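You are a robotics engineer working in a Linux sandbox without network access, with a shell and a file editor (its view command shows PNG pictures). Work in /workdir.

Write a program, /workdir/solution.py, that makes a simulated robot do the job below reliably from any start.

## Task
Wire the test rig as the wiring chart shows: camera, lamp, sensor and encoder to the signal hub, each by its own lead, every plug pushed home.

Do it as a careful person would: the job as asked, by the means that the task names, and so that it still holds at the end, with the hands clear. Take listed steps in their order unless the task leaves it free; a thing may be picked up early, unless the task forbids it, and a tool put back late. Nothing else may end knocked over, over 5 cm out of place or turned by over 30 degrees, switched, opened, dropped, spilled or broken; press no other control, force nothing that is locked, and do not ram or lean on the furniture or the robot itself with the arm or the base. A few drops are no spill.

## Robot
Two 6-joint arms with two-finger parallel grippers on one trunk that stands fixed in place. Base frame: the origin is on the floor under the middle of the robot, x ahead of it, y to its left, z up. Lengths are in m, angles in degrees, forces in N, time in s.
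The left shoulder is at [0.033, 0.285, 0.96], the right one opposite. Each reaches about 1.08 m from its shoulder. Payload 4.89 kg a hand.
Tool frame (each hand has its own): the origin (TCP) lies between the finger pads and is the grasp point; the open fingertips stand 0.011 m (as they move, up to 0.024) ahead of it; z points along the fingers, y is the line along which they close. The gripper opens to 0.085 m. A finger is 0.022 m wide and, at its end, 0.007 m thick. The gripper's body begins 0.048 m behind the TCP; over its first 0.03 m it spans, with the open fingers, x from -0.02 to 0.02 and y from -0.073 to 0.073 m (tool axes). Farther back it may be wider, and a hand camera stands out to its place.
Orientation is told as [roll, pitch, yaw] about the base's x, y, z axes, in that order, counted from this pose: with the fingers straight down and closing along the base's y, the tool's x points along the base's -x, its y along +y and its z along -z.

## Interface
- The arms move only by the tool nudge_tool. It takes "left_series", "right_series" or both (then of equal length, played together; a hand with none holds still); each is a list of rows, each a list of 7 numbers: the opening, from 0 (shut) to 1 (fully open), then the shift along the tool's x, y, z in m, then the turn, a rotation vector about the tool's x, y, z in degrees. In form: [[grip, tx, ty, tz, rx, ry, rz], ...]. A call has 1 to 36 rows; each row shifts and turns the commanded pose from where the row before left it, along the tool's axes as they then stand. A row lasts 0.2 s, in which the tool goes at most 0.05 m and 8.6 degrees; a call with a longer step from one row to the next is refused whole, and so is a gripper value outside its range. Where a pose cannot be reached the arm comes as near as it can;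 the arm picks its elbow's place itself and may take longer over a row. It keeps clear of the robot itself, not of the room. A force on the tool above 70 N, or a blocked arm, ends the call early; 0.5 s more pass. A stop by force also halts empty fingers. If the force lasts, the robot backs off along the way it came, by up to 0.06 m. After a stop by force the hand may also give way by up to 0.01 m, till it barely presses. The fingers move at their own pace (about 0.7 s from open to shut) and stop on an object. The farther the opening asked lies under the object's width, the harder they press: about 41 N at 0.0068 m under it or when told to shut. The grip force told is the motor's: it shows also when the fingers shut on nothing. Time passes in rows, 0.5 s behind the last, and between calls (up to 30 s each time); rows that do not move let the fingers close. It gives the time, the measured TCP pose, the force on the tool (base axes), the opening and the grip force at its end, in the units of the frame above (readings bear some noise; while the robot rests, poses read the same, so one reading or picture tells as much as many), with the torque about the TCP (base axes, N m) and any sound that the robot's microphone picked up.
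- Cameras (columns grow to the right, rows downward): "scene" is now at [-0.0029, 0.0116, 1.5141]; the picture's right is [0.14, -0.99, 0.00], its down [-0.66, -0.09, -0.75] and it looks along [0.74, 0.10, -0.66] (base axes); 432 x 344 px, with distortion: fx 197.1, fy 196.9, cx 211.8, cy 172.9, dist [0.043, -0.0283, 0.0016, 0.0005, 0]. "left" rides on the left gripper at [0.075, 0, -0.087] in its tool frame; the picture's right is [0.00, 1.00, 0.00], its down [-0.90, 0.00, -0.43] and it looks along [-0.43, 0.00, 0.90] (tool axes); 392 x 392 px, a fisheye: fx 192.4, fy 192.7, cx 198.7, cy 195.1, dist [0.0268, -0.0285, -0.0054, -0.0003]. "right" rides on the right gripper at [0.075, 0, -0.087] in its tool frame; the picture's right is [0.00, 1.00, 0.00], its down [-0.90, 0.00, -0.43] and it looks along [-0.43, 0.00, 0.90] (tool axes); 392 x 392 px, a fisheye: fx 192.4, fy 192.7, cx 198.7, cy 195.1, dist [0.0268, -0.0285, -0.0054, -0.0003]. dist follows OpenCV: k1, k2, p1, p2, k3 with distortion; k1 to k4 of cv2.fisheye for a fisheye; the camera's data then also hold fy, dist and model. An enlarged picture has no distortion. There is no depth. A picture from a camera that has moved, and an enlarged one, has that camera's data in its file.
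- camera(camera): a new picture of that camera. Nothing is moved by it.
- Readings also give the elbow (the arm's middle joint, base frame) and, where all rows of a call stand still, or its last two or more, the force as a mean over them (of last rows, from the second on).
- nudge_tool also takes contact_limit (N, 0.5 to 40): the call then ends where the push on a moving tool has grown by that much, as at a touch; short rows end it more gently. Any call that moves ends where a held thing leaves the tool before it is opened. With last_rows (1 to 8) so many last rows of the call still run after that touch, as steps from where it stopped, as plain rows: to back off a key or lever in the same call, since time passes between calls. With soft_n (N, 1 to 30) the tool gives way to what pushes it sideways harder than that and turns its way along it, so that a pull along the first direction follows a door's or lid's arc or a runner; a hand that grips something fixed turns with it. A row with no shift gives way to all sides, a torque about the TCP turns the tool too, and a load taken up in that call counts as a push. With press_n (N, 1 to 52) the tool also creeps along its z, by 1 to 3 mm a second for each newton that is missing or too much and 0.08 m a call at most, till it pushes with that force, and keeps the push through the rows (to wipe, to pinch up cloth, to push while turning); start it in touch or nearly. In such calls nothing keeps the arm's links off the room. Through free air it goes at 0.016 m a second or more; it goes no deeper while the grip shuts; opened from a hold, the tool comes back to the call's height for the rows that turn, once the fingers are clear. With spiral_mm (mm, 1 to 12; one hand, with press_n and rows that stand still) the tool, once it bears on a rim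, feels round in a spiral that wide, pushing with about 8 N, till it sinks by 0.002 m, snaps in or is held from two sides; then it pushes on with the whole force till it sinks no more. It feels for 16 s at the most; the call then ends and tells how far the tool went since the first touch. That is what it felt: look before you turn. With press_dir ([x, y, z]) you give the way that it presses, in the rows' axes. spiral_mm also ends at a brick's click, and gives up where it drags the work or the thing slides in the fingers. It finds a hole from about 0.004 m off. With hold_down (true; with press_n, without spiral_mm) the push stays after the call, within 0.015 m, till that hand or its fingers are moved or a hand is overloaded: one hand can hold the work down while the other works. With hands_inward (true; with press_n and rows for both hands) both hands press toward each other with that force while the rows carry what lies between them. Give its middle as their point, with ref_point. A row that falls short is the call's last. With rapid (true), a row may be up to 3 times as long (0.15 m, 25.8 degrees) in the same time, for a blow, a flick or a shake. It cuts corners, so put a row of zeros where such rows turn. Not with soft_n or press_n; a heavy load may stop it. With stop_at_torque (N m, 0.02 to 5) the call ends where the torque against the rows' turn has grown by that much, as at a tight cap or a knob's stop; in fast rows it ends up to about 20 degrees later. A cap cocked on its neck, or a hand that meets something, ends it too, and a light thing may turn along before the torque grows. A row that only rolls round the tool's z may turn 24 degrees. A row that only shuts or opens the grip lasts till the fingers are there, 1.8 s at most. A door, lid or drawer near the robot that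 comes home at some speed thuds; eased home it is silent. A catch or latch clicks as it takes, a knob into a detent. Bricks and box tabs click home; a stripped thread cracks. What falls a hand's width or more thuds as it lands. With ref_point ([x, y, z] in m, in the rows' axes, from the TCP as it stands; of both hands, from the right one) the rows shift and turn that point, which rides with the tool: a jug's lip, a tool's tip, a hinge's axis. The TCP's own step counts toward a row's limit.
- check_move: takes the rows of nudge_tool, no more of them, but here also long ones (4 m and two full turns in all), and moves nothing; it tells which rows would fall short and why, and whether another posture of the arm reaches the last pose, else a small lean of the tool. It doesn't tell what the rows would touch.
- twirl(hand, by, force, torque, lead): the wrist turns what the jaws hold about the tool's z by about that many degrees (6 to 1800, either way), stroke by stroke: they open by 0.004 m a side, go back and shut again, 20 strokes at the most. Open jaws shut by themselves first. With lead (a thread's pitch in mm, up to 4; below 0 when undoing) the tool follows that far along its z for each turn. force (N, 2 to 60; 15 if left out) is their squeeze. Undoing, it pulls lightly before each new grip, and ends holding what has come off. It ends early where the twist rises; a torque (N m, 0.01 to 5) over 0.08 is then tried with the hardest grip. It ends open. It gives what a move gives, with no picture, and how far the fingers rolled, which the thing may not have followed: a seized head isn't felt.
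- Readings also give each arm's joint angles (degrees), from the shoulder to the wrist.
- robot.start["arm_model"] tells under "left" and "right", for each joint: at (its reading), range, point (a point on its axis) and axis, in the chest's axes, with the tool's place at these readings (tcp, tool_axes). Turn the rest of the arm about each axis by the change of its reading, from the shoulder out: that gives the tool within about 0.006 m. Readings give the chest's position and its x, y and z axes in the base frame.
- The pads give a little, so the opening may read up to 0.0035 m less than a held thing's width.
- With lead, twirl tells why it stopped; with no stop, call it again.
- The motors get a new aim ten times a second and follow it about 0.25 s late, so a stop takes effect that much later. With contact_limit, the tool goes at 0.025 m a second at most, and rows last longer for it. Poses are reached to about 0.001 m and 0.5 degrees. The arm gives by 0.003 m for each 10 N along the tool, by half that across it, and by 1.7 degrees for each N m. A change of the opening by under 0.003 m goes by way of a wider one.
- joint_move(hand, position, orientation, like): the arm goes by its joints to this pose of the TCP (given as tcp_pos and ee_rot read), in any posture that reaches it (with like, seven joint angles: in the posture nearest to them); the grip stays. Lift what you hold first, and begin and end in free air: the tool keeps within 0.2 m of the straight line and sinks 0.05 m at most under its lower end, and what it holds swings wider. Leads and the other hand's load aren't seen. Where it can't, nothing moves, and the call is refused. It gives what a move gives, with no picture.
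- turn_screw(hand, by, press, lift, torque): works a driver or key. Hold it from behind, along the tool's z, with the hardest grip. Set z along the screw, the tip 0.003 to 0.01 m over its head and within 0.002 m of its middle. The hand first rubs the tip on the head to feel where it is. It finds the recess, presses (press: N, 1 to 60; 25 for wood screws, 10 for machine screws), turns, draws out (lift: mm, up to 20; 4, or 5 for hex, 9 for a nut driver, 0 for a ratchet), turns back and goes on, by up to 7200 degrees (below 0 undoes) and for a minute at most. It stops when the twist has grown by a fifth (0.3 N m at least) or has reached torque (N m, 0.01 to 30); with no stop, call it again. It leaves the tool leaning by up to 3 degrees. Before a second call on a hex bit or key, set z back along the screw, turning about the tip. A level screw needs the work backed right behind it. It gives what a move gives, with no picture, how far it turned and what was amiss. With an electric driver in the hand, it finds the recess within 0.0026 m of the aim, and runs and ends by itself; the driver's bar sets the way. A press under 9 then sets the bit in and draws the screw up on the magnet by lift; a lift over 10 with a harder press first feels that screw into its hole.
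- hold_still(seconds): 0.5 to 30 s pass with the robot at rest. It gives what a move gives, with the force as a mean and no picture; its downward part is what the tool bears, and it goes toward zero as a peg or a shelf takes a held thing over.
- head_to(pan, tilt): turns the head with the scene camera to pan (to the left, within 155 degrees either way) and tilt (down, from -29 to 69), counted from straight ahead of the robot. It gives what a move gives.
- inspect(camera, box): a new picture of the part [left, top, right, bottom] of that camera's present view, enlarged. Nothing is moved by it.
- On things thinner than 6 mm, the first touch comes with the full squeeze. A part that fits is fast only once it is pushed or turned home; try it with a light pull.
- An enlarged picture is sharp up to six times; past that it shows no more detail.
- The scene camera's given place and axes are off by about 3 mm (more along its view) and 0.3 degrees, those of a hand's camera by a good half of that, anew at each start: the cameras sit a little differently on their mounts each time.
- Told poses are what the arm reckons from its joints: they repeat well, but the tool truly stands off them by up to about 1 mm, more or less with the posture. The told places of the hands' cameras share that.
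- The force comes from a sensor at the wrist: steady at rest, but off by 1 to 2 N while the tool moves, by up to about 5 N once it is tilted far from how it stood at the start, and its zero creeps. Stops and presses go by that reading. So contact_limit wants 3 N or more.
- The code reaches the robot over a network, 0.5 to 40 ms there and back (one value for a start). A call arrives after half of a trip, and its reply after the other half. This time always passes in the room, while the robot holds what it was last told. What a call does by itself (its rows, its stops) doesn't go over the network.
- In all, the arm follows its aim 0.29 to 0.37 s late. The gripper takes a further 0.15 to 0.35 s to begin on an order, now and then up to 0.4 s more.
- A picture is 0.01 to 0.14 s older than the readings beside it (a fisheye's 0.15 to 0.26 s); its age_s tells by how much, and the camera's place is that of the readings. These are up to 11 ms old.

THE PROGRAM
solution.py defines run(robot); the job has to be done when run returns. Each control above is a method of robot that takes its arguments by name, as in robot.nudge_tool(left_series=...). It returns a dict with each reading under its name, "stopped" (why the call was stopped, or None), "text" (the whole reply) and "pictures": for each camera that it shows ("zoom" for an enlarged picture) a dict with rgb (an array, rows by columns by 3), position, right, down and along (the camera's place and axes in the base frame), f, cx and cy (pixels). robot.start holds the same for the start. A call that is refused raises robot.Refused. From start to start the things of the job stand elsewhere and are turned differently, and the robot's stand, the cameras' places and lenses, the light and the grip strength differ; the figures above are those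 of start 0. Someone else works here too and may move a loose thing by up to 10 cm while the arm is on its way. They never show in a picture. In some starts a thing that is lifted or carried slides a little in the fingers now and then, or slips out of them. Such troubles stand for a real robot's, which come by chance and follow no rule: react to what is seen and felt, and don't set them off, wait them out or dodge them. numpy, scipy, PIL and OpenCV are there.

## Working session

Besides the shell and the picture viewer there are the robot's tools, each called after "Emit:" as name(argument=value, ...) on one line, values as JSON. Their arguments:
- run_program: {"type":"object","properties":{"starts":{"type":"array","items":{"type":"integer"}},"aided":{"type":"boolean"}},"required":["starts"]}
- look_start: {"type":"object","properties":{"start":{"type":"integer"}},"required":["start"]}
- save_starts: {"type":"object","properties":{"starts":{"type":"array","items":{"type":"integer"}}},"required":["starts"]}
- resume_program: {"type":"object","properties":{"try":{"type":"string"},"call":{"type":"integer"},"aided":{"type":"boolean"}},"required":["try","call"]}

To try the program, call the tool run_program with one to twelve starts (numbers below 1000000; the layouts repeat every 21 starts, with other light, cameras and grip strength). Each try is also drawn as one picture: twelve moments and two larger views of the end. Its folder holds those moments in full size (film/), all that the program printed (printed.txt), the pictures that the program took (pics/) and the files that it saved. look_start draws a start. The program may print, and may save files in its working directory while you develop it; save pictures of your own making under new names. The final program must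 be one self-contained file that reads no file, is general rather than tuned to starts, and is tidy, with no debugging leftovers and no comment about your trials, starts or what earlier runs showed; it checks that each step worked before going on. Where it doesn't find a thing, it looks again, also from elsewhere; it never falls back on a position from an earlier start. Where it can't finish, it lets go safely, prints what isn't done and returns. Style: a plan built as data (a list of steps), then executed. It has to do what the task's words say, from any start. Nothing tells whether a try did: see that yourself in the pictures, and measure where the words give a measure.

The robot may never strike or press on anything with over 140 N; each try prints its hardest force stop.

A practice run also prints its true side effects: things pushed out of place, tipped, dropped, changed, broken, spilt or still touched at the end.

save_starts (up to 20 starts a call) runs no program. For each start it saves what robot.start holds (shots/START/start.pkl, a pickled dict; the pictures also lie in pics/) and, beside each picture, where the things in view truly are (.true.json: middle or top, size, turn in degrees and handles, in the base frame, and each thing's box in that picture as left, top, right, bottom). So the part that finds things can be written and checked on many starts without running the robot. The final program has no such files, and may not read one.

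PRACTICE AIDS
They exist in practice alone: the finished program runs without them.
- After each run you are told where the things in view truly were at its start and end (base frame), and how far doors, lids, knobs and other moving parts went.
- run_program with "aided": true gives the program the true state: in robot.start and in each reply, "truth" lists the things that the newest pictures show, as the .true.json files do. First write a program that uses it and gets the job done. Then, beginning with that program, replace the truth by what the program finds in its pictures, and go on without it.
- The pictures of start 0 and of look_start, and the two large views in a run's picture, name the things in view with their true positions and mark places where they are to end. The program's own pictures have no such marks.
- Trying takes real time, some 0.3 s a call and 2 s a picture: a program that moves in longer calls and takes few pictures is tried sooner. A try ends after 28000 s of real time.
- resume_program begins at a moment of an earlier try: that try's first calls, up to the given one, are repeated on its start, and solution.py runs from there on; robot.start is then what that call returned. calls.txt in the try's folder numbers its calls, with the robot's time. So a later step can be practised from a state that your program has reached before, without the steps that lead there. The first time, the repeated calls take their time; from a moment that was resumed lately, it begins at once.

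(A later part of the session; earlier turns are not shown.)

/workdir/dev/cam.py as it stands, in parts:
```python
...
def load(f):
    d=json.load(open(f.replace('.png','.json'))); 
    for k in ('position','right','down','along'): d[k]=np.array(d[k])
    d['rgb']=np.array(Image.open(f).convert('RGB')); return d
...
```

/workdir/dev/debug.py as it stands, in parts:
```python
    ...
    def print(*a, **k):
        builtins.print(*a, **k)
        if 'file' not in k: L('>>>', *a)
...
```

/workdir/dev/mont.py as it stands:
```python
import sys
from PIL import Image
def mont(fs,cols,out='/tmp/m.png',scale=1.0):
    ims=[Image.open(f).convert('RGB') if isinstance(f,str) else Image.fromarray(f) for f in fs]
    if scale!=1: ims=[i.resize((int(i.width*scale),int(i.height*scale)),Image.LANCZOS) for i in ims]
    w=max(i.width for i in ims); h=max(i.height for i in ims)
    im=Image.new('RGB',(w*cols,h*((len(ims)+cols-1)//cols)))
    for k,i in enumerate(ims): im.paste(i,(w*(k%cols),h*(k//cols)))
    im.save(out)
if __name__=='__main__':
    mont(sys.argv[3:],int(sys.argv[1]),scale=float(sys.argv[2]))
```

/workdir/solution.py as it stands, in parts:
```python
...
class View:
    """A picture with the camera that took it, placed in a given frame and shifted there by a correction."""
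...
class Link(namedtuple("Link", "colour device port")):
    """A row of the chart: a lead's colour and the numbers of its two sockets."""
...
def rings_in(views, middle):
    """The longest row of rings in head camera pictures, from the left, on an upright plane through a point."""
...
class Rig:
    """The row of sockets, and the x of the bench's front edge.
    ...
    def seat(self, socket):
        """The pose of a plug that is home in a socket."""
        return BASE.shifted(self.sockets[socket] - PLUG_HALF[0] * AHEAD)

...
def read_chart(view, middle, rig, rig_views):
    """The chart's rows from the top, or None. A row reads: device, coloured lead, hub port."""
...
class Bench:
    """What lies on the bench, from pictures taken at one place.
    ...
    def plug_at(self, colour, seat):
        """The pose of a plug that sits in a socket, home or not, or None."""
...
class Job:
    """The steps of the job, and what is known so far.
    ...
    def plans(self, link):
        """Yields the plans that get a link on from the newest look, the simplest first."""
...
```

Emit:
run_program(starts=[1019,1020,1021,1022,1023,1024,1025,1026,1027,1028,1031,1038])

```text
start 1019: the program ran to its end; ended at 524 s after 308 calls; force stops 0; side effects: none; picture: runs/042_start1019/film.png
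truly, at the start (base frame, m): blue lead middle [0.711, -0.115, 0.744]; blue plug middle [0.701, 0.013, 0.747], turned -164.0 degrees; blue plug middle [0.655, 0.0, 0.747], turned -164.0 degrees; yellow lead middle [0.757, -0.185, 0.743]; yellow plug middle [0.784, -0.059, 0.747], turned 179.0 degrees; yellow plug middle [0.736, -0.058, 0.747], turned 179.0 degrees; green lead middle [0.749, 0.263, 0.743]; green plug middle [0.745, 0.134, 0.747], turned 9.0 degrees; green plug middle [0.793, 0.142, 0.747], turned 9.0 degrees; red lead middle [0.651, 0.298, 0.743]; red plug middle [0.622, 0.172, 0.747], turned -2.0 degrees; red plug middle [0.67, 0.17, 0.747], turned -2.0 degrees; wash bowl middle [0.7, 0.62, 0.938], turned 180.0 degrees
truly, at the end (base frame, m): blue lead middle [0.691, 0.173, 0.758]; blue plug middle [0.809, 0.089, 0.77], turned 91.0 degrees; blue plug middle [0.809, 0.275, 0.77], turned 90.0 degrees; yellow lead middle [0.69, 0.088, 0.755]; yellow plug middle [0.809, -0.01, 0.77], turned 90.0 degrees; yellow plug middle [0.809, 0.184, 0.77], turned 90.0 degrees; green lead middle [0.69, -0.056, 0.753]; green plug middle [0.809, -0.155, 0.77], turned 89.0 degrees; green plug middle [0.809, 0.039, 0.77], turned 91.0 degrees; red lead middle [0.689, -0.15, 0.755]; red plug middle [0.809, -0.245, 0.77], turned 90.0 degrees; red plug middle [0.808, -0.06, 0.771], turned 90.0 degrees; wash bowl middle [0.7, 0.62, 0.938], turned 180.0 degrees
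all leads are connected as the chart shows

start 1020: the program ran to its end; ended at 642 s after 358 calls; force stops 0; side effects: none; picture: runs/042_start1020/film.png
truly, at the start (base frame, m): blue lead middle [0.733, -0.142, 0.743]; blue plug middle [0.749, -0.012, 0.747], turned -171.0 degrees; blue plug middle [0.702, -0.02, 0.747], turned -171.0 degrees; yellow lead middle [0.822, -0.209, 0.743]; yellow plug middle [0.816, -0.08, 0.747], turned -166.0 degrees; yellow plug middle [0.769, -0.091, 0.747], turned -166.0 degrees; green lead middle [0.829, 0.161, 0.744]; green plug middle [0.763, 0.058, 0.747], turned -33.0 degrees; green plug middle [0.803, 0.032, 0.747], turned -33.0 degrees; red lead middle [0.785, 0.242, 0.743]; red plug middle [0.687, 0.158, 0.747], turned -38.0 degrees; red plug middle [0.725, 0.128, 0.747], turned -38.0 degrees; wash bowl middle [0.75, 0.67, 0.938], turned 180.0 degrees
truly, at the end (base frame, m): blue lead middle [0.74, 0.238, 0.754]; blue plug middle [0.859, 0.14, 0.77], turned 90.0 degrees; blue plug middle [0.859, 0.325, 0.77], turned 90.0 degrees; yellow lead middle [0.741, 0.138, 0.755]; yellow plug middle [0.859, 0.039, 0.77], turned 91.0 degrees; yellow plug middle [0.859, 0.235, 0.77], turned 89.0 degrees; green lead middle [0.743, -0.024, 0.756]; green plug middle [0.859, -0.105, 0.77], turned 90.0 degrees; green plug middle [0.859, 0.09, 0.77], turned 90.0 degrees; red lead middle [0.749, -0.093, 0.768]; red plug middle [0.859, -0.01, 0.77], turned -21.0 degrees; red plug middle [0.858, -0.195, 0.769], turned 90.0 degrees; wash bowl middle [0.75, 0.67, 0.938], turned 180.0 degrees
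setback: a lead lies over the green plug
setback: a lead lies over the green plug
all leads are connected as the chart shows

start 1021: the program ran to its end; ended at 658 s after 379 calls; force stops 0; side effects: none; picture: runs/042_start1021/film.png
truly, at the start (base frame, m): blue lead middle [0.754, -0.076, 0.744]; blue plug middle [0.835, 0.026, 0.747], turned 156.0 degrees; blue plug middle [0.791, 0.045, 0.747], turned 156.0 degrees; yellow lead middle [0.767, -0.197, 0.743]; yellow plug middle [0.798, -0.072, 0.747], turned 177.0 degrees; yellow plug middle [0.75, -0.069, 0.747], turned 177.0 degrees; green lead middle [0.831, 0.298, 0.743]; green plug middle [0.794, 0.176, 0.747], turned -11.0 degrees; green plug middle [0.841, 0.168, 0.747], turned -11.0 degrees; red lead middle [0.68, 0.175, 0.743]; red plug middle [0.665, 0.047, 0.747], turned 4.0 degrees; red plug middle [0.713, 0.051, 0.747], turned 4.0 degrees; wash bowl middle [0.75, 0.62, 0.938], turned 180.0 degrees
truly, at the end (base frame, m): blue lead middle [0.74, 0.186, 0.754]; blue plug middle [0.859, 0.09, 0.77], turned 90.0 degrees; blue plug middle [0.859, 0.275, 0.77], turned 90.0 degrees; yellow lead middle [0.741, 0.078, 0.755]; yellow plug middle [0.859, -0.011, 0.77], turned 90.0 degrees; yellow plug middle [0.859, 0.185, 0.77], turned 90.0 degrees; green lead middle [0.74, -0.065, 0.758]; green plug middle [0.859, -0.155, 0.77], turned 90.0 degrees; green plug middle [0.859, 0.04, 0.77], turned 90.0 degrees; red lead middle [0.747, -0.158, 0.766]; red plug middle [0.859, -0.06, 0.77], turned 90.0 degrees; red plug middle [0.859, -0.245, 0.77], turned 169.0 degrees; wash bowl middle [0.75, 0.62, 0.938], turned 180.0 degrees
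all leads are connected as the chart shows

start 1022: the program ran to its end; ended at 507 s after 289 calls; force stops 0; side effects: none; picture: runs/042_start1022/film.png
truly, at the start (base frame, m): blue lead middle [0.683, -0.192, 0.743]; blue plug middle [0.686, -0.063, 0.747], turned -171.0 degrees; blue plug middle [0.639, -0.071, 0.747], turned -171.0 degrees; yellow lead middle [0.76, -0.139, 0.743]; yellow plug middle [0.776, -0.011, 0.747], turned -176.0 degrees; yellow plug middle [0.728, -0.014, 0.747], turned -176.0 degrees; green lead middle [0.703, 0.277, 0.743]; green plug middle [0.732, 0.152, 0.747], turned 24.0 degrees; green plug middle [0.776, 0.171, 0.747], turned 24.0 degrees; red lead middle [0.714, 0.188, 0.748]; red plug middle [0.637, 0.087, 0.747], turned -26.0 degrees; red plug middle [0.681, 0.066, 0.747], turned -26.0 degrees; wash bowl middle [0.7, 0.62, 0.938], turned 180.0 degrees
truly, at the end (base frame, m): blue lead middle [0.689, 0.18, 0.754]; blue plug middle [0.809, 0.09, 0.77], turned 90.0 degrees; blue plug middle [0.809, 0.275, 0.77], turned 90.0 degrees; yellow lead middle [0.69, 0.086, 0.754]; yellow plug middle [0.809, -0.01, 0.77], turned 90.0 degrees; yellow plug middle [0.809, 0.185, 0.77], turned 90.0 degrees; green lead middle [0.69, -0.059, 0.754]; green plug middle [0.809, -0.155, 0.77], turned 90.0 degrees; green plug middle [0.809, 0.039, 0.77], turned 91.0 degrees; red lead middle [0.69, -0.147, 0.757]; red plug middle [0.809, -0.245, 0.77], turned 90.0 degrees; red plug middle [0.809, -0.06, 0.77], turned 90.0 degrees; wash bowl middle [0.7, 0.62, 0.938], turned 180.0 degrees
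all leads are connected as the chart shows

start 1023: the program ran to its end; ended at 538 s after 310 calls; force stops 0; side effects: none; picture: runs/042_start1023/film.png
truly, at the start (base frame, m): blue lead middle [0.623, -0.104, 0.743]; blue plug middle [0.708, -0.007, 0.747], turned 149.0 degrees; blue plug middle [0.666, 0.017, 0.747], turned 149.0 degrees; yellow lead middle [0.708, -0.224, 0.743]; yellow plug middle [0.755, -0.104, 0.747], turned 170.0 degrees; yellow plug middle [0.708, -0.095, 0.747], turned 170.0 degrees; green lead middle [0.754, 0.243, 0.745]; green plug middle [0.745, 0.116, 0.747], turned 7.0 degrees; green plug middle [0.795, 0.118, 0.747], turned 7.0 degrees; red lead middle [0.715, 0.258, 0.743]; red plug middle [0.633, 0.16, 0.747], turned -29.0 degrees; red plug middle [0.676, 0.136, 0.747], turned -25.0 degrees; wash bowl middle [0.7, 0.62, 0.938], turned 180.0 degrees
truly, at the end (base frame, m): blue lead middle [0.689, 0.182, 0.754]; blue plug middle [0.809, 0.09, 0.77], turned 90.0 degrees; blue plug middle [0.809, 0.275, 0.77], turned 90.0 degrees; yellow lead middle [0.69, 0.092, 0.755]; yellow plug middle [0.808, -0.01, 0.77], turned 88.0 degrees; yellow plug middle [0.809, 0.185, 0.77], turned 90.0 degrees; green lead middle [0.69, -0.062, 0.758]; green plug middle [0.809, -0.155, 0.77], turned 89.0 degrees; green plug middle [0.809, 0.04, 0.77], turned 90.0 degrees; red lead middle [0.69, -0.149, 0.754]; red plug middle [0.809, -0.245, 0.77], turned 90.0 degrees; red plug middle [0.809, -0.06, 0.77], turned 90.0 degrees; wash bowl middle [0.7, 0.62, 0.938], turned 180.0 degrees
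all leads are connected as the chart shows

start 1024: the program ran to its end; ended at 646 s after 368 calls; force stops 0; side effects: none; picture: runs/042_start1024/film.png
truly, at the start (base frame, m): blue lead middle [0.697, -0.086, 0.743]; blue plug middle [0.771, 0.019, 0.747], turned 156.0 degrees; blue plug middle [0.727, 0.039, 0.747], turned 156.0 degrees; yellow lead middle [0.731, -0.221, 0.743]; yellow plug middle [0.759, -0.096, 0.747], turned 178.0 degrees; yellow plug middle [0.711, -0.094, 0.747], turned 178.0 degrees; green lead middle [0.738, 0.281, 0.743]; green plug middle [0.728, 0.153, 0.747], turned 6.0 degrees; green plug middle [0.776, 0.158, 0.747], turned 6.0 degrees; red lead middle [0.651, 0.25, 0.743]; red plug middle [0.62, 0.125, 0.747], turned -3.0 degrees; red plug middle [0.668, 0.123, 0.747], turned -3.0 degrees; wash bowl middle [0.7, 0.62, 0.938], turned 180.0 degrees
truly, at the end (base frame, m): blue lead middle [0.689, 0.188, 0.758]; blue plug middle [0.809, 0.09, 0.77], turned 40.0 degrees; blue plug middle [0.809, 0.275, 0.77], turned 90.0 degrees; yellow lead middle [0.69, 0.086, 0.754]; yellow plug middle [0.809, -0.01, 0.77], turned 90.0 degrees; yellow plug middle [0.809, 0.185, 0.77], turned 90.0 degrees; green lead middle [0.691, -0.046, 0.753]; green plug middle [0.809, -0.155, 0.77], turned 89.0 degrees; green plug middle [0.809, 0.04, 0.77], turned 90.0 degrees; red lead middle [0.691, -0.151, 0.755]; red plug middle [0.809, -0.245, 0.77], turned 66.0 degrees; red plug middle [0.809, -0.06, 0.77], turned 90.0 degrees; wash bowl middle [0.7, 0.62, 0.938], turned 180.0 degrees
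setback: the fingers came down on something
setback: the fingers came down on something
setback: the fingers came down on something
setback: the red cable is not where it was seen
all leads are connected as the chart shows

start 1025: the program ran to its end; ended at 545 s after 318 calls; force stops 0; side effects: none; picture: runs/042_start1025/film.png
truly, at the start (base frame, m): blue lead middle [0.751, -0.074, 0.743]; blue plug middle [0.767, 0.055, 0.747], turned -171.0 degrees; blue plug middle [0.72, 0.048, 0.747], turned -171.0 degrees; yellow lead middle [0.839, -0.166, 0.743]; yellow plug middle [0.84, -0.034, 0.747], turned -159.0 degrees; yellow plug middle [0.795, -0.051, 0.747], turned -159.0 degrees; green lead middle [0.81, 0.273, 0.745]; green plug middle [0.793, 0.151, 0.748], turned 6.0 degrees; green plug middle [0.839, 0.143, 0.747], turned 4.0 degrees; red lead middle [0.78, 0.272, 0.743]; red plug middle [0.704, 0.169, 0.747], turned -26.0 degrees; red plug middle [0.746, 0.148, 0.747], turned -21.0 degrees
truly, at the end (base frame, m): blue lead middle [0.743, 0.254, 0.762]; blue plug middle [0.859, 0.14, 0.77], turned 89.0 degrees; blue plug middle [0.859, 0.325, 0.77], turned 89.0 degrees; yellow lead middle [0.741, 0.143, 0.755]; yellow plug middle [0.859, 0.039, 0.77], turned 90.0 degrees; yellow plug middle [0.859, 0.234, 0.77], turned 90.0 degrees; green lead middle [0.743, -0.019, 0.755]; green plug middle [0.859, -0.105, 0.77], turned 90.0 degrees; green plug middle [0.859, 0.09, 0.77], turned 90.0 degrees; red lead middle [0.739, -0.097, 0.754]; red plug middle [0.859, -0.195, 0.77], turned 90.0 degrees; red plug middle [0.859, -0.01, 0.77], turned 90.0 degrees; wash bowl middle [0.75, 0.67, 0.938], turned 180.0 degrees
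all leads are connected as the chart shows

start 1026: the program ran to its end; ended at 554 s after 312 calls; force stops 0; side effects: none; picture: runs/042_start1026/film.png
truly, at the start (base frame, m): blue lead middle [0.608, -0.266, 0.743]; blue plug middle [0.679, -0.158, 0.747], turned 158.0 degrees; blue plug middle [0.634, -0.14, 0.747], turned 158.0 degrees; yellow lead middle [0.725, -0.356, 0.743]; yellow plug middle [0.773, -0.236, 0.747], turned 169.0 degrees; yellow plug middle [0.726, -0.227, 0.747], turned 169.0 degrees; green lead middle [0.712, 0.109, 0.743]; green plug middle [0.744, -0.019, 0.747], turned 34.0 degrees; green plug middle [0.784, 0.008, 0.747], turned 34.0 degrees; red lead middle [0.613, 0.165, 0.743]; red plug middle [0.651, 0.042, 0.747], turned 28.0 degrees; red plug middle [0.694, 0.065, 0.747], turned 28.0 degrees
truly, at the end (base frame, m): blue lead middle [0.69, 0.086, 0.754]; blue plug middle [0.809, -0.01, 0.77], turned 90.0 degrees; blue plug middle [0.808, 0.175, 0.771], turned 89.0 degrees; yellow lead middle [0.69, -0.012, 0.754]; yellow plug middle [0.809, -0.11, 0.77], turned 90.0 degrees; yellow plug middle [0.809, 0.085, 0.77], turned 90.0 degrees; green lead middle [0.691, -0.148, 0.754]; green plug middle [0.809, -0.255, 0.77], turned 89.0 degrees; green plug middle [0.809, -0.06, 0.77], turned 90.0 degrees; red lead middle [0.689, -0.248, 0.755]; red plug middle [0.809, -0.345, 0.77], turned 90.0 degrees; red plug middle [0.808, -0.16, 0.771], turned 90.0 degrees; wash bowl middle [0.7, 0.52, 0.938], turned 180.0 degrees
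all leads are connected as the chart shows

start 1027: the program ran to its end; ended at 541 s after 294 calls; force stops 0; side effects: none; picture: runs/042_start1027/film.png
truly, at the start (base frame, m): blue lead middle [0.76, -0.357, 0.743]; blue plug middle [0.754, -0.228, 0.747], turned -167.0 degrees; blue plug middle [0.707, -0.239, 0.747], turned -167.0 degrees; yellow lead middle [0.772, -0.202, 0.744]; yellow plug middle [0.835, -0.094, 0.747], turned 156.0 degrees; yellow plug middle [0.792, -0.074, 0.747], turned 156.0 degrees; green lead middle [0.778, 0.191, 0.743]; green plug middle [0.782, 0.062, 0.747], turned 12.0 degrees; green plug middle [0.828, 0.073, 0.747], turned 12.0 degrees; red lead middle [0.757, 0.057, 0.744]; red plug middle [0.682, -0.046, 0.747], turned -26.0 degrees; red plug middle [0.725, -0.067, 0.747], turned -26.0 degrees; wash bowl middle [0.75, 0.57, 0.938], turned 180.0 degrees
truly, at the end (base frame, m): blue lead middle [0.739, 0.132, 0.754]; blue plug middle [0.859, 0.04, 0.77], turned 90.0 degrees; blue plug middle [0.859, 0.225, 0.771], turned 90.0 degrees; yellow lead middle [0.741, 0.03, 0.753]; yellow plug middle [0.859, 0.135, 0.77], turned 90.0 degrees; green lead middle [0.74, -0.108, 0.754]; green plug middle [0.859, -0.205, 0.77], turned 90.0 degrees; green plug middle [0.859, -0.01, 0.77], turned 90.0 degrees; red lead middle [0.74, -0.197, 0.754]; red plug middle [0.859, -0.295, 0.77], turned 90.0 degrees; red plug middle [0.859, -0.11, 0.77], turned 90.0 degrees; wash bowl middle [0.75, 0.57, 0.938], turned 180.0 degrees
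all leads are connected as the chart shows

start 1028: the program ran to its end; ended at 538 s after 310 calls; force stops 0; side effects: none; picture: runs/042_start1028/film.png
truly, at the start (base frame, m): blue lead middle [0.734, -0.18, 0.746]; blue plug middle [0.733, -0.047, 0.747], turned -149.0 degrees; blue plug middle [0.692, -0.072, 0.747], turned -149.0 degrees; yellow lead middle [0.741, -0.264, 0.743]; yellow plug middle [0.805, -0.152, 0.747], turned 161.0 degrees; yellow plug middle [0.76, -0.136, 0.747], turned 161.0 degrees; green lead middle [0.746, 0.118, 0.743]; green plug middle [0.831, 0.021, 0.747], turned 30.0 degrees; red lead middle [0.687, 0.23, 0.744]; red plug middle [0.703, 0.101, 0.748], turned 20.0 degrees; red plug middle [0.744, 0.118, 0.748], turned 15.0 degrees
truly, at the end (base frame, m): blue lead middle [0.744, 0.15, 0.754]; blue plug middle [0.859, 0.04, 0.77], turned 90.0 degrees; blue plug middle [0.859, 0.225, 0.77], turned 90.0 degrees; yellow lead middle [0.74, 0.035, 0.754]; yellow plug middle [0.859, -0.06, 0.77], turned 90.0 degrees; yellow plug middle [0.859, 0.135, 0.77], turned 90.0 degrees; green lead middle [0.741, -0.106, 0.754]; green plug middle [0.859, -0.205, 0.77], turned 90.0 degrees; green plug middle [0.859, -0.01, 0.77], turned 90.0 degrees; red lead middle [0.739, -0.2, 0.754]; red plug middle [0.859, -0.295, 0.77], turned 90.0 degrees; red plug middle [0.859, -0.11, 0.77], turned 90.0 degrees; wash bowl middle [0.75, 0.57, 0.938], turned 180.0 degrees
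all leads are connected as the chart shows

start 1031: the program ran to its end; ended at 690 s after 391 calls; force stops 0; side effects: none; picture: runs/042_start1031/film.png
truly, at the start (base frame, m): blue lead middle [0.71, -0.076, 0.743]; blue plug middle [0.769, 0.038, 0.747], turned 163.0 degrees; blue plug middle [0.723, 0.052, 0.747], turned 163.0 degrees; yellow lead middle [0.823, -0.186, 0.743]; yellow plug middle [0.829, -0.056, 0.747], turned -167.0 degrees; yellow plug middle [0.782, -0.066, 0.747], turned -167.0 degrees; green lead middle [0.765, 0.306, 0.745]; green plug middle [0.777, 0.175, 0.747], turned 17.0 degrees; green plug middle [0.826, 0.196, 0.747], turned 13.0 degrees; red lead middle [0.744, 0.354, 0.744]; red plug middle [0.683, 0.239, 0.747], turned -15.0 degrees; red plug middle [0.731, 0.227, 0.747], turned -18.0 degrees; wash bowl middle [0.75, 0.67, 0.938], turned 180.0 degrees
truly, at the end (base frame, m): blue lead middle [0.74, 0.235, 0.753]; blue plug middle [0.859, 0.14, 0.77], turned 90.0 degrees; blue plug middle [0.859, 0.325, 0.77], turned 89.0 degrees; yellow lead middle [0.74, 0.142, 0.754]; yellow plug middle [0.859, 0.04, 0.77], turned 89.0 degrees; yellow plug middle [0.859, 0.234, 0.77], turned 91.0 degrees; green lead middle [0.741, 0.002, 0.756]; green plug middle [0.859, -0.105, 0.77], turned 90.0 degrees; green plug middle [0.859, 0.09, 0.77], turned 89.0 degrees; red lead middle [0.75, -0.113, 0.769]; red plug middle [0.859, -0.195, 0.77], turned -10.0 degrees; red plug middle [0.858, -0.01, 0.771], turned -90.0 degrees; wash bowl middle [0.75, 0.67, 0.938], turned 180.0 degrees
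all leads are connected as the chart shows

start 1038: the program ran to its end; ended at 558 s after 324 calls; force stops 0; side effects: none; picture: runs/042_start1038/film.png
truly, at the start (base frame, m): blue lead middle [0.676, -0.124, 0.743]; blue plug middle [0.673, 0.005, 0.747], turned -167.0 degrees; blue plug middle [0.625, -0.005, 0.747], turned -167.0 degrees; yellow lead middle [0.738, -0.237, 0.744]; yellow plug middle [0.771, -0.111, 0.747], turned 176.0 degrees; yellow plug middle [0.714, -0.11, 0.75], turned 176.0 degrees; green lead middle [0.765, 0.208, 0.744]; green plug middle [0.736, 0.087, 0.747], turned -11.0 degrees; green plug middle [0.783, 0.078, 0.747], turned -11.0 degrees; red lead middle [0.744, 0.291, 0.743]; red plug middle [0.666, 0.188, 0.747], turned -27.0 degrees; red plug middle [0.709, 0.167, 0.747], turned -27.0 degrees; wash bowl middle [0.7, 0.62, 0.938], turned 180.0 degrees
truly, at the end (base frame, m): blue lead middle [0.689, 0.183, 0.754]; blue plug middle [0.809, 0.09, 0.77], turned 90.0 degrees; blue plug middle [0.809, 0.275, 0.771], turned 90.0 degrees; yellow lead middle [0.69, 0.089, 0.754]; yellow plug middle [0.809, -0.01, 0.77], turned 90.0 degrees; yellow plug middle [0.809, 0.185, 0.77], turned 90.0 degrees; green lead middle [0.69, -0.06, 0.755]; green plug middle [0.808, -0.155, 0.77], turned 89.0 degrees; green plug middle [0.809, 0.04, 0.77], turned 90.0 degrees; red lead middle [0.689, -0.153, 0.755]; red plug middle [0.809, -0.245, 0.77], turned 90.0 degrees; red plug middle [0.809, -0.06, 0.77], turned 90.0 degrees; wash bowl middle [0.7, 0.62, 0.938], turned 180.0 degrees
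all leads are connected as the chart shows
```

```bash
cd /workdir && python3 - <<'E'
import glob,sys
sys.path.insert(0,'dev')
from mont import mont
from PIL import Image
import numpy as np
rows=[]
for d in sorted(glob.glob('runs/042_start*'),key=lambda s:int(s.split('start')[1])):
    z=sorted(glob.glob(d+'/pics/*_zoom.png'),key=lambda s:int(s.split('/')[-1].split('_')[0]))
    rows.append(np.hstack([np.asarray(Image.open(f).convert('RGB'))[20:140] for f in z[-3:]]))
Image.fromarray(np.vstack(rows)).save('/tmp/m.png')
print(Image.open('/tmp/m.png').size)
E
cat dev/t_plan.py | head -50; cat runs/042_start1027/pics/$(ls runs/042_start1027/pics | grep zoom.json | tail -1)
```

```text
(1296, 1440)
"""usage: t_plan.py RUN N colour : replans from a saved survey"""
import sys,glob,time,json,pickle,os; sys.path.insert(0,'/workdir/dev')
from cam import load; from mont import mont
os.chdir('/tmp')
exec(open('/workdir/solution.py').read())
class R:
    class Refused(Exception): pass
def restore(run,n):
    D='/workdir/runs/'+run
    r=R(); r.start=pickle.load(open(D+'/start.pkl','rb')); job=Job(r); _J['n']=n
    d=pickle.load(open(f'{D}/stock{n:03d}.pkl','rb'))
    if 'pictures' not in d:
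        ins=[int(l.split()[0]) for l in open(D+'/calls.txt') if 'inspect' in l]; k=ins.index(n)
        d['pictures']=[load(f) for f in sorted(glob.glob(D+'/pics/*_zoom.png'))[k-2:k+1]]
    _J['pics']=d['pictures']
    rig=job.rig=Rig.__new__(Rig); rig.frame=Pose(*d['frame']); rig.sockets=d['sockets']; rig.ports=[2,3,4,5]; rig.devices=[0,1,6,7]
    job.links=[Link('blue',0,2),Link('yellow',1,4),Link('green',6,3),Link('red',7,5)]
    for a in job.arms: a.frame=Pose(*d['arms'][a.name][0]); a.floor=d['arms'][a.name][1]
    rig.front = d.get('front', -0.237)
    for l in job.links: job.failed[l] = d.get('failed', {}).get(l.colour, []); job.landed[l] = d.get('landed', {}).get(l.colour, [])
    job.bench=Bench([View(p,rig.frame) for p in d['pictures']],rig,job.links)
    return job
if __name__=='__main__':
  A=sys.argv[1:]
  for run,n,c in zip(A[::3],A[1::3],A[2::3]):
    job=restore(run,int(n)); l=[l for l in job.links if l.colour==c][0]
    print(run,n,c,_f(job.bench.loose[l]),list(job.bench.plugged[l]))
    t=time.time()
    for cost,hold,plan in job.plans(l):
        print('  ',round(cost,2),_f(hold),[x[0].__name__ for x in plan][1],*[_f(x[-1]) for x in plan if x[0].__name__ in('plug_in','append')],round(time.time()-t,1))
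{"position": [-0.0032, 0.0013, 1.5122], "right": [0.0142, -0.9999, 0.0], "down": [-0.6792, -0.0097, -0.7338], "along": [0.7338, 0.0104, -0.6793], "f": 1222.1, "cx": -149.3, "cy": 121.6, "age_s": 0.048}
```

View /tmp/m.png

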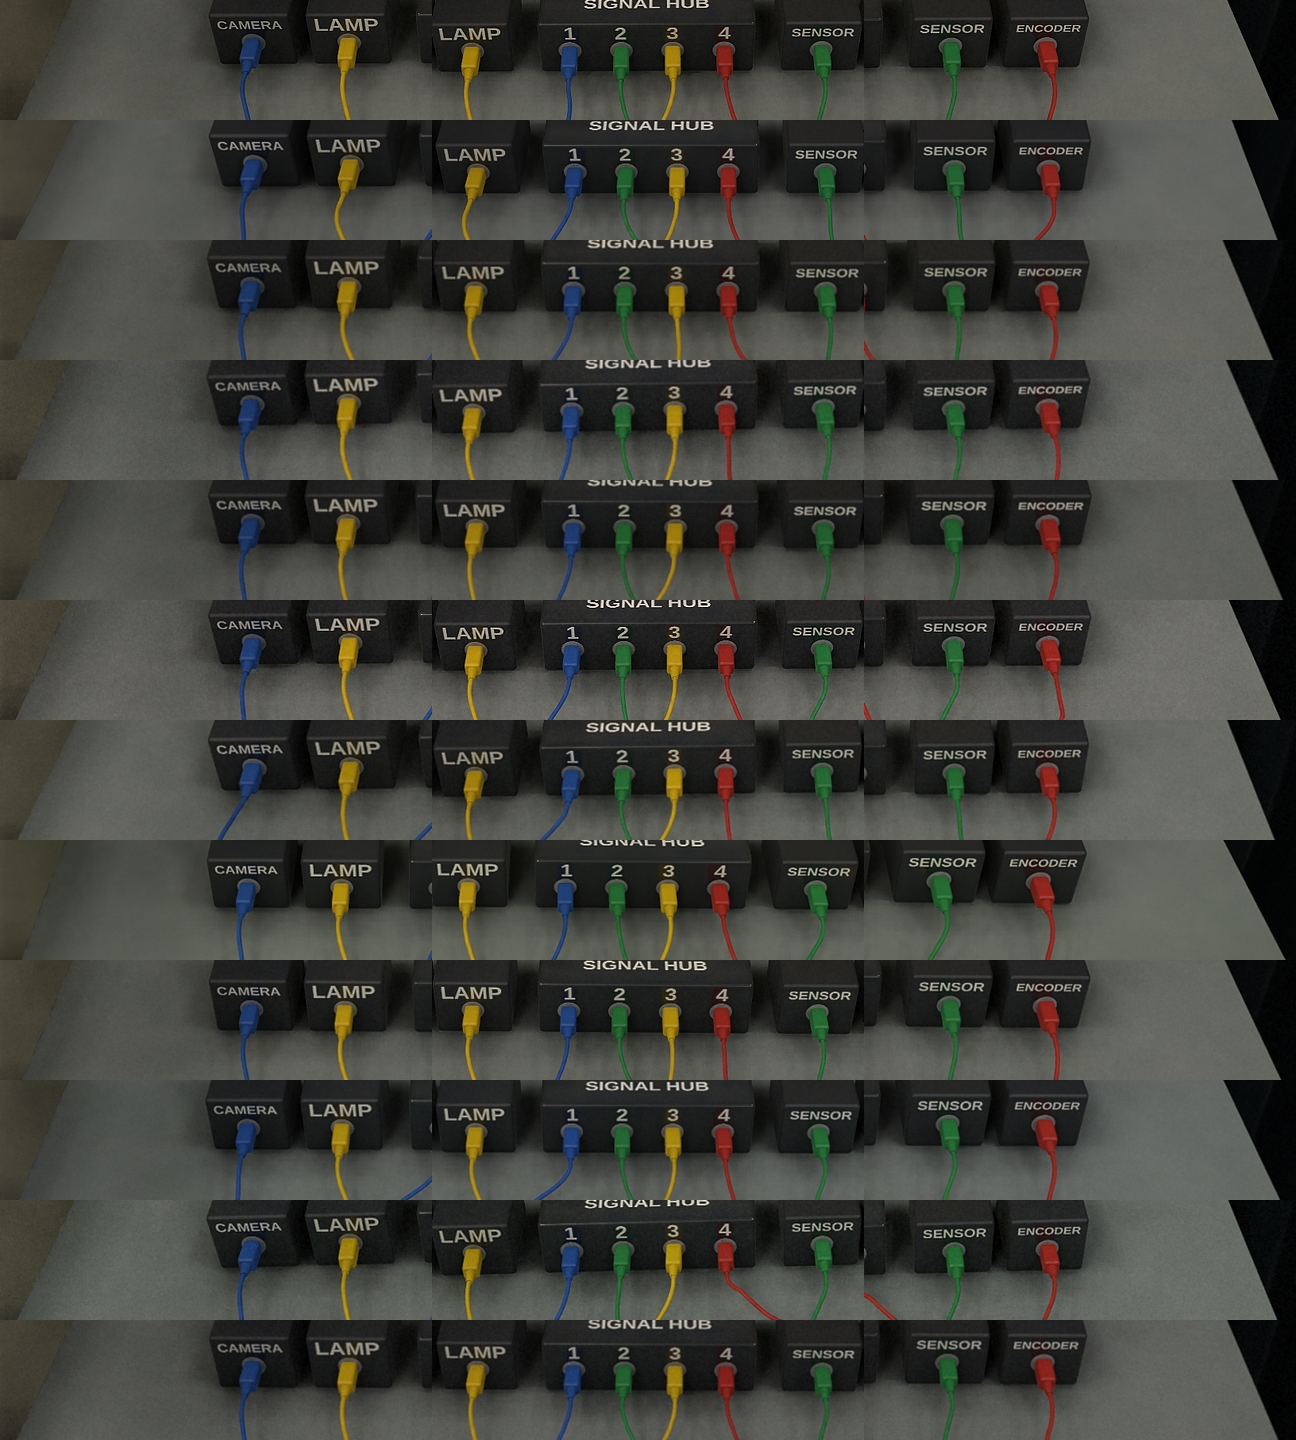

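```bash
cd /workdir && cat > dev/order_clean.py <<'E'
"""order of completion and final depth, from the pictures of clean runs"""
import sys,glob; sys.path.insert(0,'/workdir/dev')
from cam import load
from multiprocessing import Pool
exec(open('/workdir/solution.py').read())
def one(d):
    z=sorted(glob.glob(d+'/pics/*_zoom.png'),key=lambda s:int(s.split('/')[-1].split('_')[0]))
    P=[load(f) for f in z]
    rings=rings_in([View(p) for p in P[:3]],np.array([0.8,0,0.8]))
    rig=Rig(P[:3],rings)
    links=read_chart(View(P[3],rig.frame),np.array([0.2,0,0.19]),rig,[View(p,rig.frame) for p in P[:3]])
    links=links or [Link('blue',0,2),Link('yellow',1,4),Link('green',6,3),Link('red',7,5)]
    head=[p for p in P[4:] if abs(p['position'][2]-P[0]['position'][2])<0.01 and abs(p['position'][0])<0.1]
    order=[];undone=[];prev={}
    for k in range(0,len(head)-2,3):
        b=Bench.__new__(Bench); b.views=[View(p,rig.frame) for p in head[k:k+3]]
        st={(l.colour,s):b.plug_at(l.colour,rig.seat(s)) for l in links for s in l.sockets}
        for l in links:
            if all(st[l.colour,s] for s in l.sockets) and l.colour not in order: order.append(l.colour)
        undone+=[(k//3,*key) for key in st if prev.get(key) and not st[key]]
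        prev=st
    worst=max(rig.seat(s).at[0]-p.at[0] for (c,s),p in st.items())
    return d.split('/')[-1],''.join(c[0] for c in order),f'{1000*worst:.1f} mm',len(head)//3,undone,z[3]
if __name__=='__main__':
    ds=[d for r in sys.argv[1:] for d in sorted(glob.glob(f'/workdir/runs/{r}_start*'))]
    with Pool(4) as p: R=p.map(one,ds)
    for r in R: print(*r[:-1])
    from mont import mont
    mont([r[-1] for r in R],6,scale=0.5)
E
time python3 dev/order_clean.py 041 042
```

```text
041_start1008 bygr 0.1 mm 25 [(5, 'blue', 2), (5, 'blue', 0), (5, 'yellow', 4), (5, 'yellow', 1), (11, 'yellow', 4), (15, 'blue', 0), (15, 'yellow', 1)]
041_start1009 bygr 0.2 mm 18 [(5, 'yellow', 4)]
041_start1010 bygr 0.3 mm 17 [(5, 'yellow', 4)]
041_start1011 bygr 0.1 mm 19 [(7, 'yellow', 4)]
041_start1012 bygr -0.1 mm 19 [(5, 'blue', 2), (5, 'yellow', 4), (5, 'yellow', 1), (9, 'blue', 0), (9, 'yellow', 1)]
041_start1013 bygr 0.1 mm 15 []
041_start1014 bygr 0.7 mm 17 [(5, 'yellow', 4)]
041_start1015 bygr 0.1 mm 19 [(5, 'blue', 2), (5, 'blue', 0), (5, 'yellow', 4), (5, 'yellow', 1), (9, 'yellow', 1)]
041_start1016 bygr 0.3 mm 17 [(7, 'yellow', 4), (7, 'green', 6)]
041_start1017 bygr 0.4 mm 19 [(5, 'blue', 2), (5, 'yellow', 4), (9, 'yellow', 4), (9, 'green', 6)]
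041_start1018 bygr -0.0 mm 15 []
041_start20 bygr 0.3 mm 15 []
042_start1019 bygr 0.4 mm 18 [(7, 'blue', 0), (7, 'yellow', 1)]
042_start1020 bygr 1.0 mm 22 [(7, 'yellow', 4), (12, 'red', 5)]
042_start1021 bygr 0.1 mm 23 [(15, 'red', 7)]
042_start1022 bygr 0.2 mm 17 [(5, 'blue', 2), (5, 'yellow', 4), (5, 'yellow', 1)]
042_start1023 bygr 0.2 mm 19 [(5, 'yellow', 4), (9, 'blue', 2), (9, 'yellow', 4), (9, 'yellow', 1), (9, 'green', 3), (9, 'green', 6)]
042_start1024 bygr 0.1 mm 24 [(8, 'blue', 0), (8, 'yellow', 1)]
042_start1025 bygr 0.5 mm 19 []
042_start1026 bygr 0.1 mm 19 [(5, 'yellow', 4), (9, 'green', 6)]
042_start1027 bygr 0.2 mm 17 [(5, 'yellow', 4)]
042_start1028 bygr 0.4 mm 18 []
042_start1031 bygr 0.2 mm 24 [(5, 'yellow', 4)]
042_start1038 bygr 0.2 mm 20 [(5, 'blue', 2), (5, 'yellow', 4), (10, 'yellow', 4), (10, 'green', 3), (10, 'green', 6)]
real	1m20.147s
user	2m30.245s
sys	0m2.170s
```

```bash
cd /workdir && cp /tmp/m.png /tmp/charts.png && python3 - <<'E'
import sys,glob,json; sys.path.insert(0,'dev')
from PIL import Image, ImageDraw
import numpy as np
cases=[('041_start1008',5),('041_start1008',11),('041_start1008',15),('041_start1009',5),('041_start1010',5),('041_start1011',7),('041_start1012',5),('041_start1012',9),('041_start1014',5),('041_start1015',5),('041_start1015',9),('041_start1016',7),('041_start1017',5),('041_start1017',9),('042_start1019',7),('042_start1020',7),('042_start1020',12),('042_start1021',15),('042_start1022',5),('042_start1023',5),('042_start1023',9),('042_start1024',8),('042_start1026',5),('042_start1026',9),('042_start1027',5),('042_start1031',5),('042_start1038',5),('042_start1038',10)]
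tiles=[]
for run,k in cases:
    z=sorted(glob.glob(f'runs/{run}/pics/*_zoom.png'),key=lambda s:int(s.split('/')[-1].split('_')[0]))
    pos=[json.load(open(f[:-3]+'json'))['position'] for f in z]
    head=[f for f,p in zip(z[4:],pos[4:]) if abs(p[2]-pos[0][2])<0.01 and abs(p[0])<0.1]
    im=Image.fromarray(np.hstack([np.asarray(Image.open(f).convert('RGB'))[:, a:b] for f,(a,b) in zip(head[3*k:3*k+3],((150,310),(0,432),(120,280)))]))
    im=im.resize((376,172),Image.LANCZOS); ImageDraw.Draw(im).text((3,160),f'{run[-4:]} #{k}',fill='white'); tiles.append(np.asarray(im))
Image.fromarray(np.vstack([np.hstack(tiles[i:i+4]) for i in range(0,28,4)])).save('/tmp/m.png')
E
```

```text
(no output)
```

View /tmp/m.png

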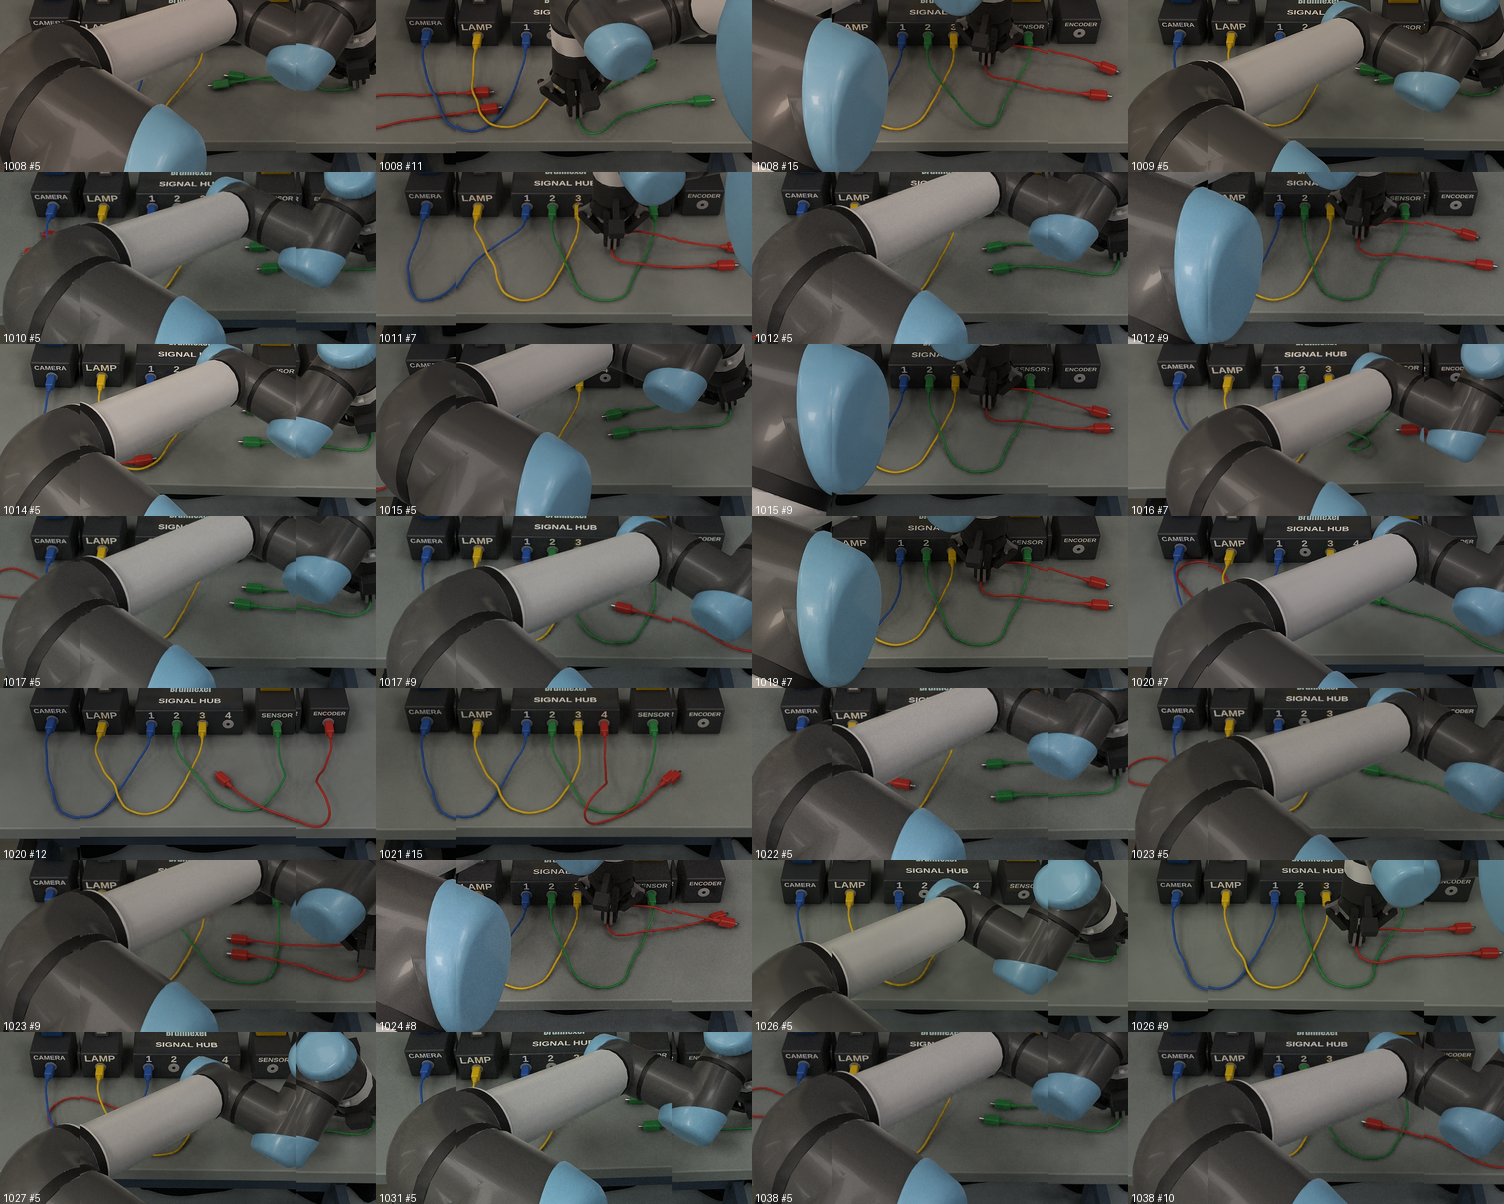

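View /tmp/charts.png

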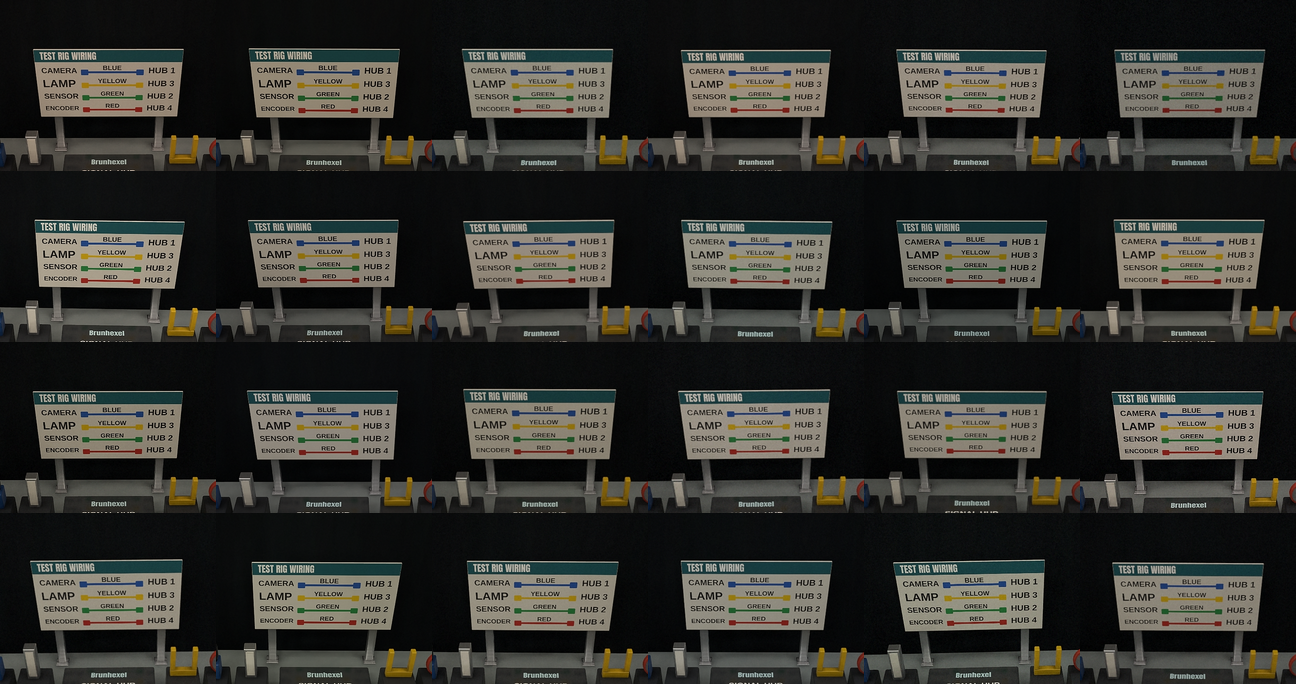

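```bash
cd /workdir && cat > /tmp/chk.py <<'E'
import sys,glob,pickle; sys.path.insert(0,'/workdir/dev')
from cam import load
from PIL import Image
exec(open('/workdir/solution.py').read())
class R:
    class Refused(Exception): pass
tiles=[]
for run,ks in (('042_start1020',(11,12)),('042_start1021',(14,15))):
    d='/workdir/runs/'+run
    z=sorted(glob.glob(d+'/pics/*_zoom.png'),key=lambda s:int(s.split('/')[-1].split('_')[0]))
    P=[load(f) for f in z]
    rig=Rig(P[:3],rings_in([View(p) for p in P[:3]],np.array([0.8,0,0.8])))
    r=R(); r.start=pickle.load(open(sorted(glob.glob('/workdir/runs/040_start*/start.pkl'))[0],'rb')); job=Job(r)
    job.rig=rig; job.links=[Link('blue',0,2),Link('yellow',1,4),Link('green',6,3),Link('red',7,5)]
    for a in job.arms: a.frame=rig.frame
    idx=[i for i,p in enumerate(P) if i>=4 and abs(p['position'][2]-P[0]['position'][2])<0.01 and abs(p['position'][0])<0.1]
    k=ks[0]; job.bench=Bench([View(P[i],rig.frame) for i in idx[3*k:3*k+3]],rig,job.links)
    for cost,hold,plan in job.plans(job.links[3]):
        print(run,round(cost,2),[x[0].__name__ for x in plan],plan[-1][-1])
    between=list(range(idx[3*k+2]+1,idx[3*k+3]))
    row=[P[idx[3*k+1]],P[idx[3*k+2]],*[P[i] for i in between[:2]]]
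    tiles.append(np.hstack([cv2.resize(np.asarray(p['rgb']),(360,300)) for p in row]))
Image.fromarray(np.vstack(tiles)).save('/tmp/m.png')
E
python3 /tmp/chk.py; cmp solution.py runs/042_start1038/solution.py && echo "solution.py is the file that was run"
```

```text
042_start1020 5.7 ['grip_plug', 'lift_plug', 'carry_plug', 'plug_in'] 7
042_start1020 2.51 ['grip_plug', 'clear', 'pull_plug', 'lift_plug', 'lift_plug', 'carry_plug', 'append', 'plug_in'] 5
042_start1021 2.51 ['grip_plug', 'clear', 'pull_plug', 'lift_plug', 'lift_plug', 'carry_plug', 'append', 'plug_in'] 7
solution.py is the file that was run
```

View /tmp/m.png

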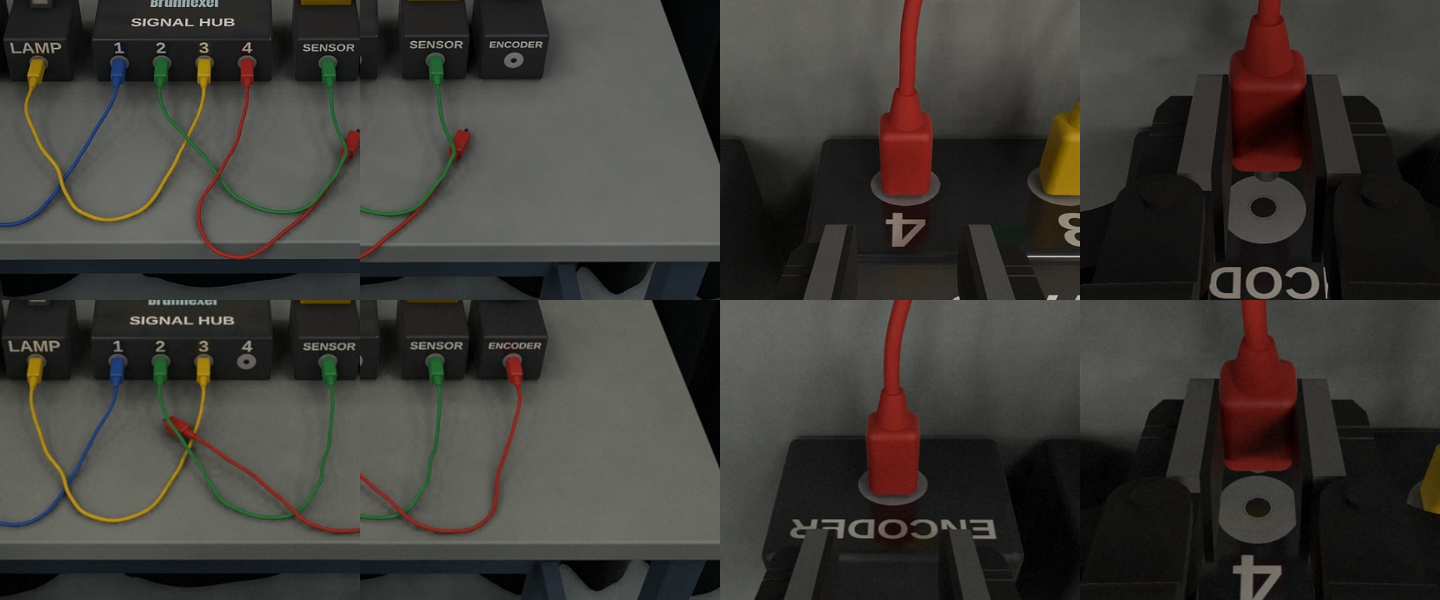

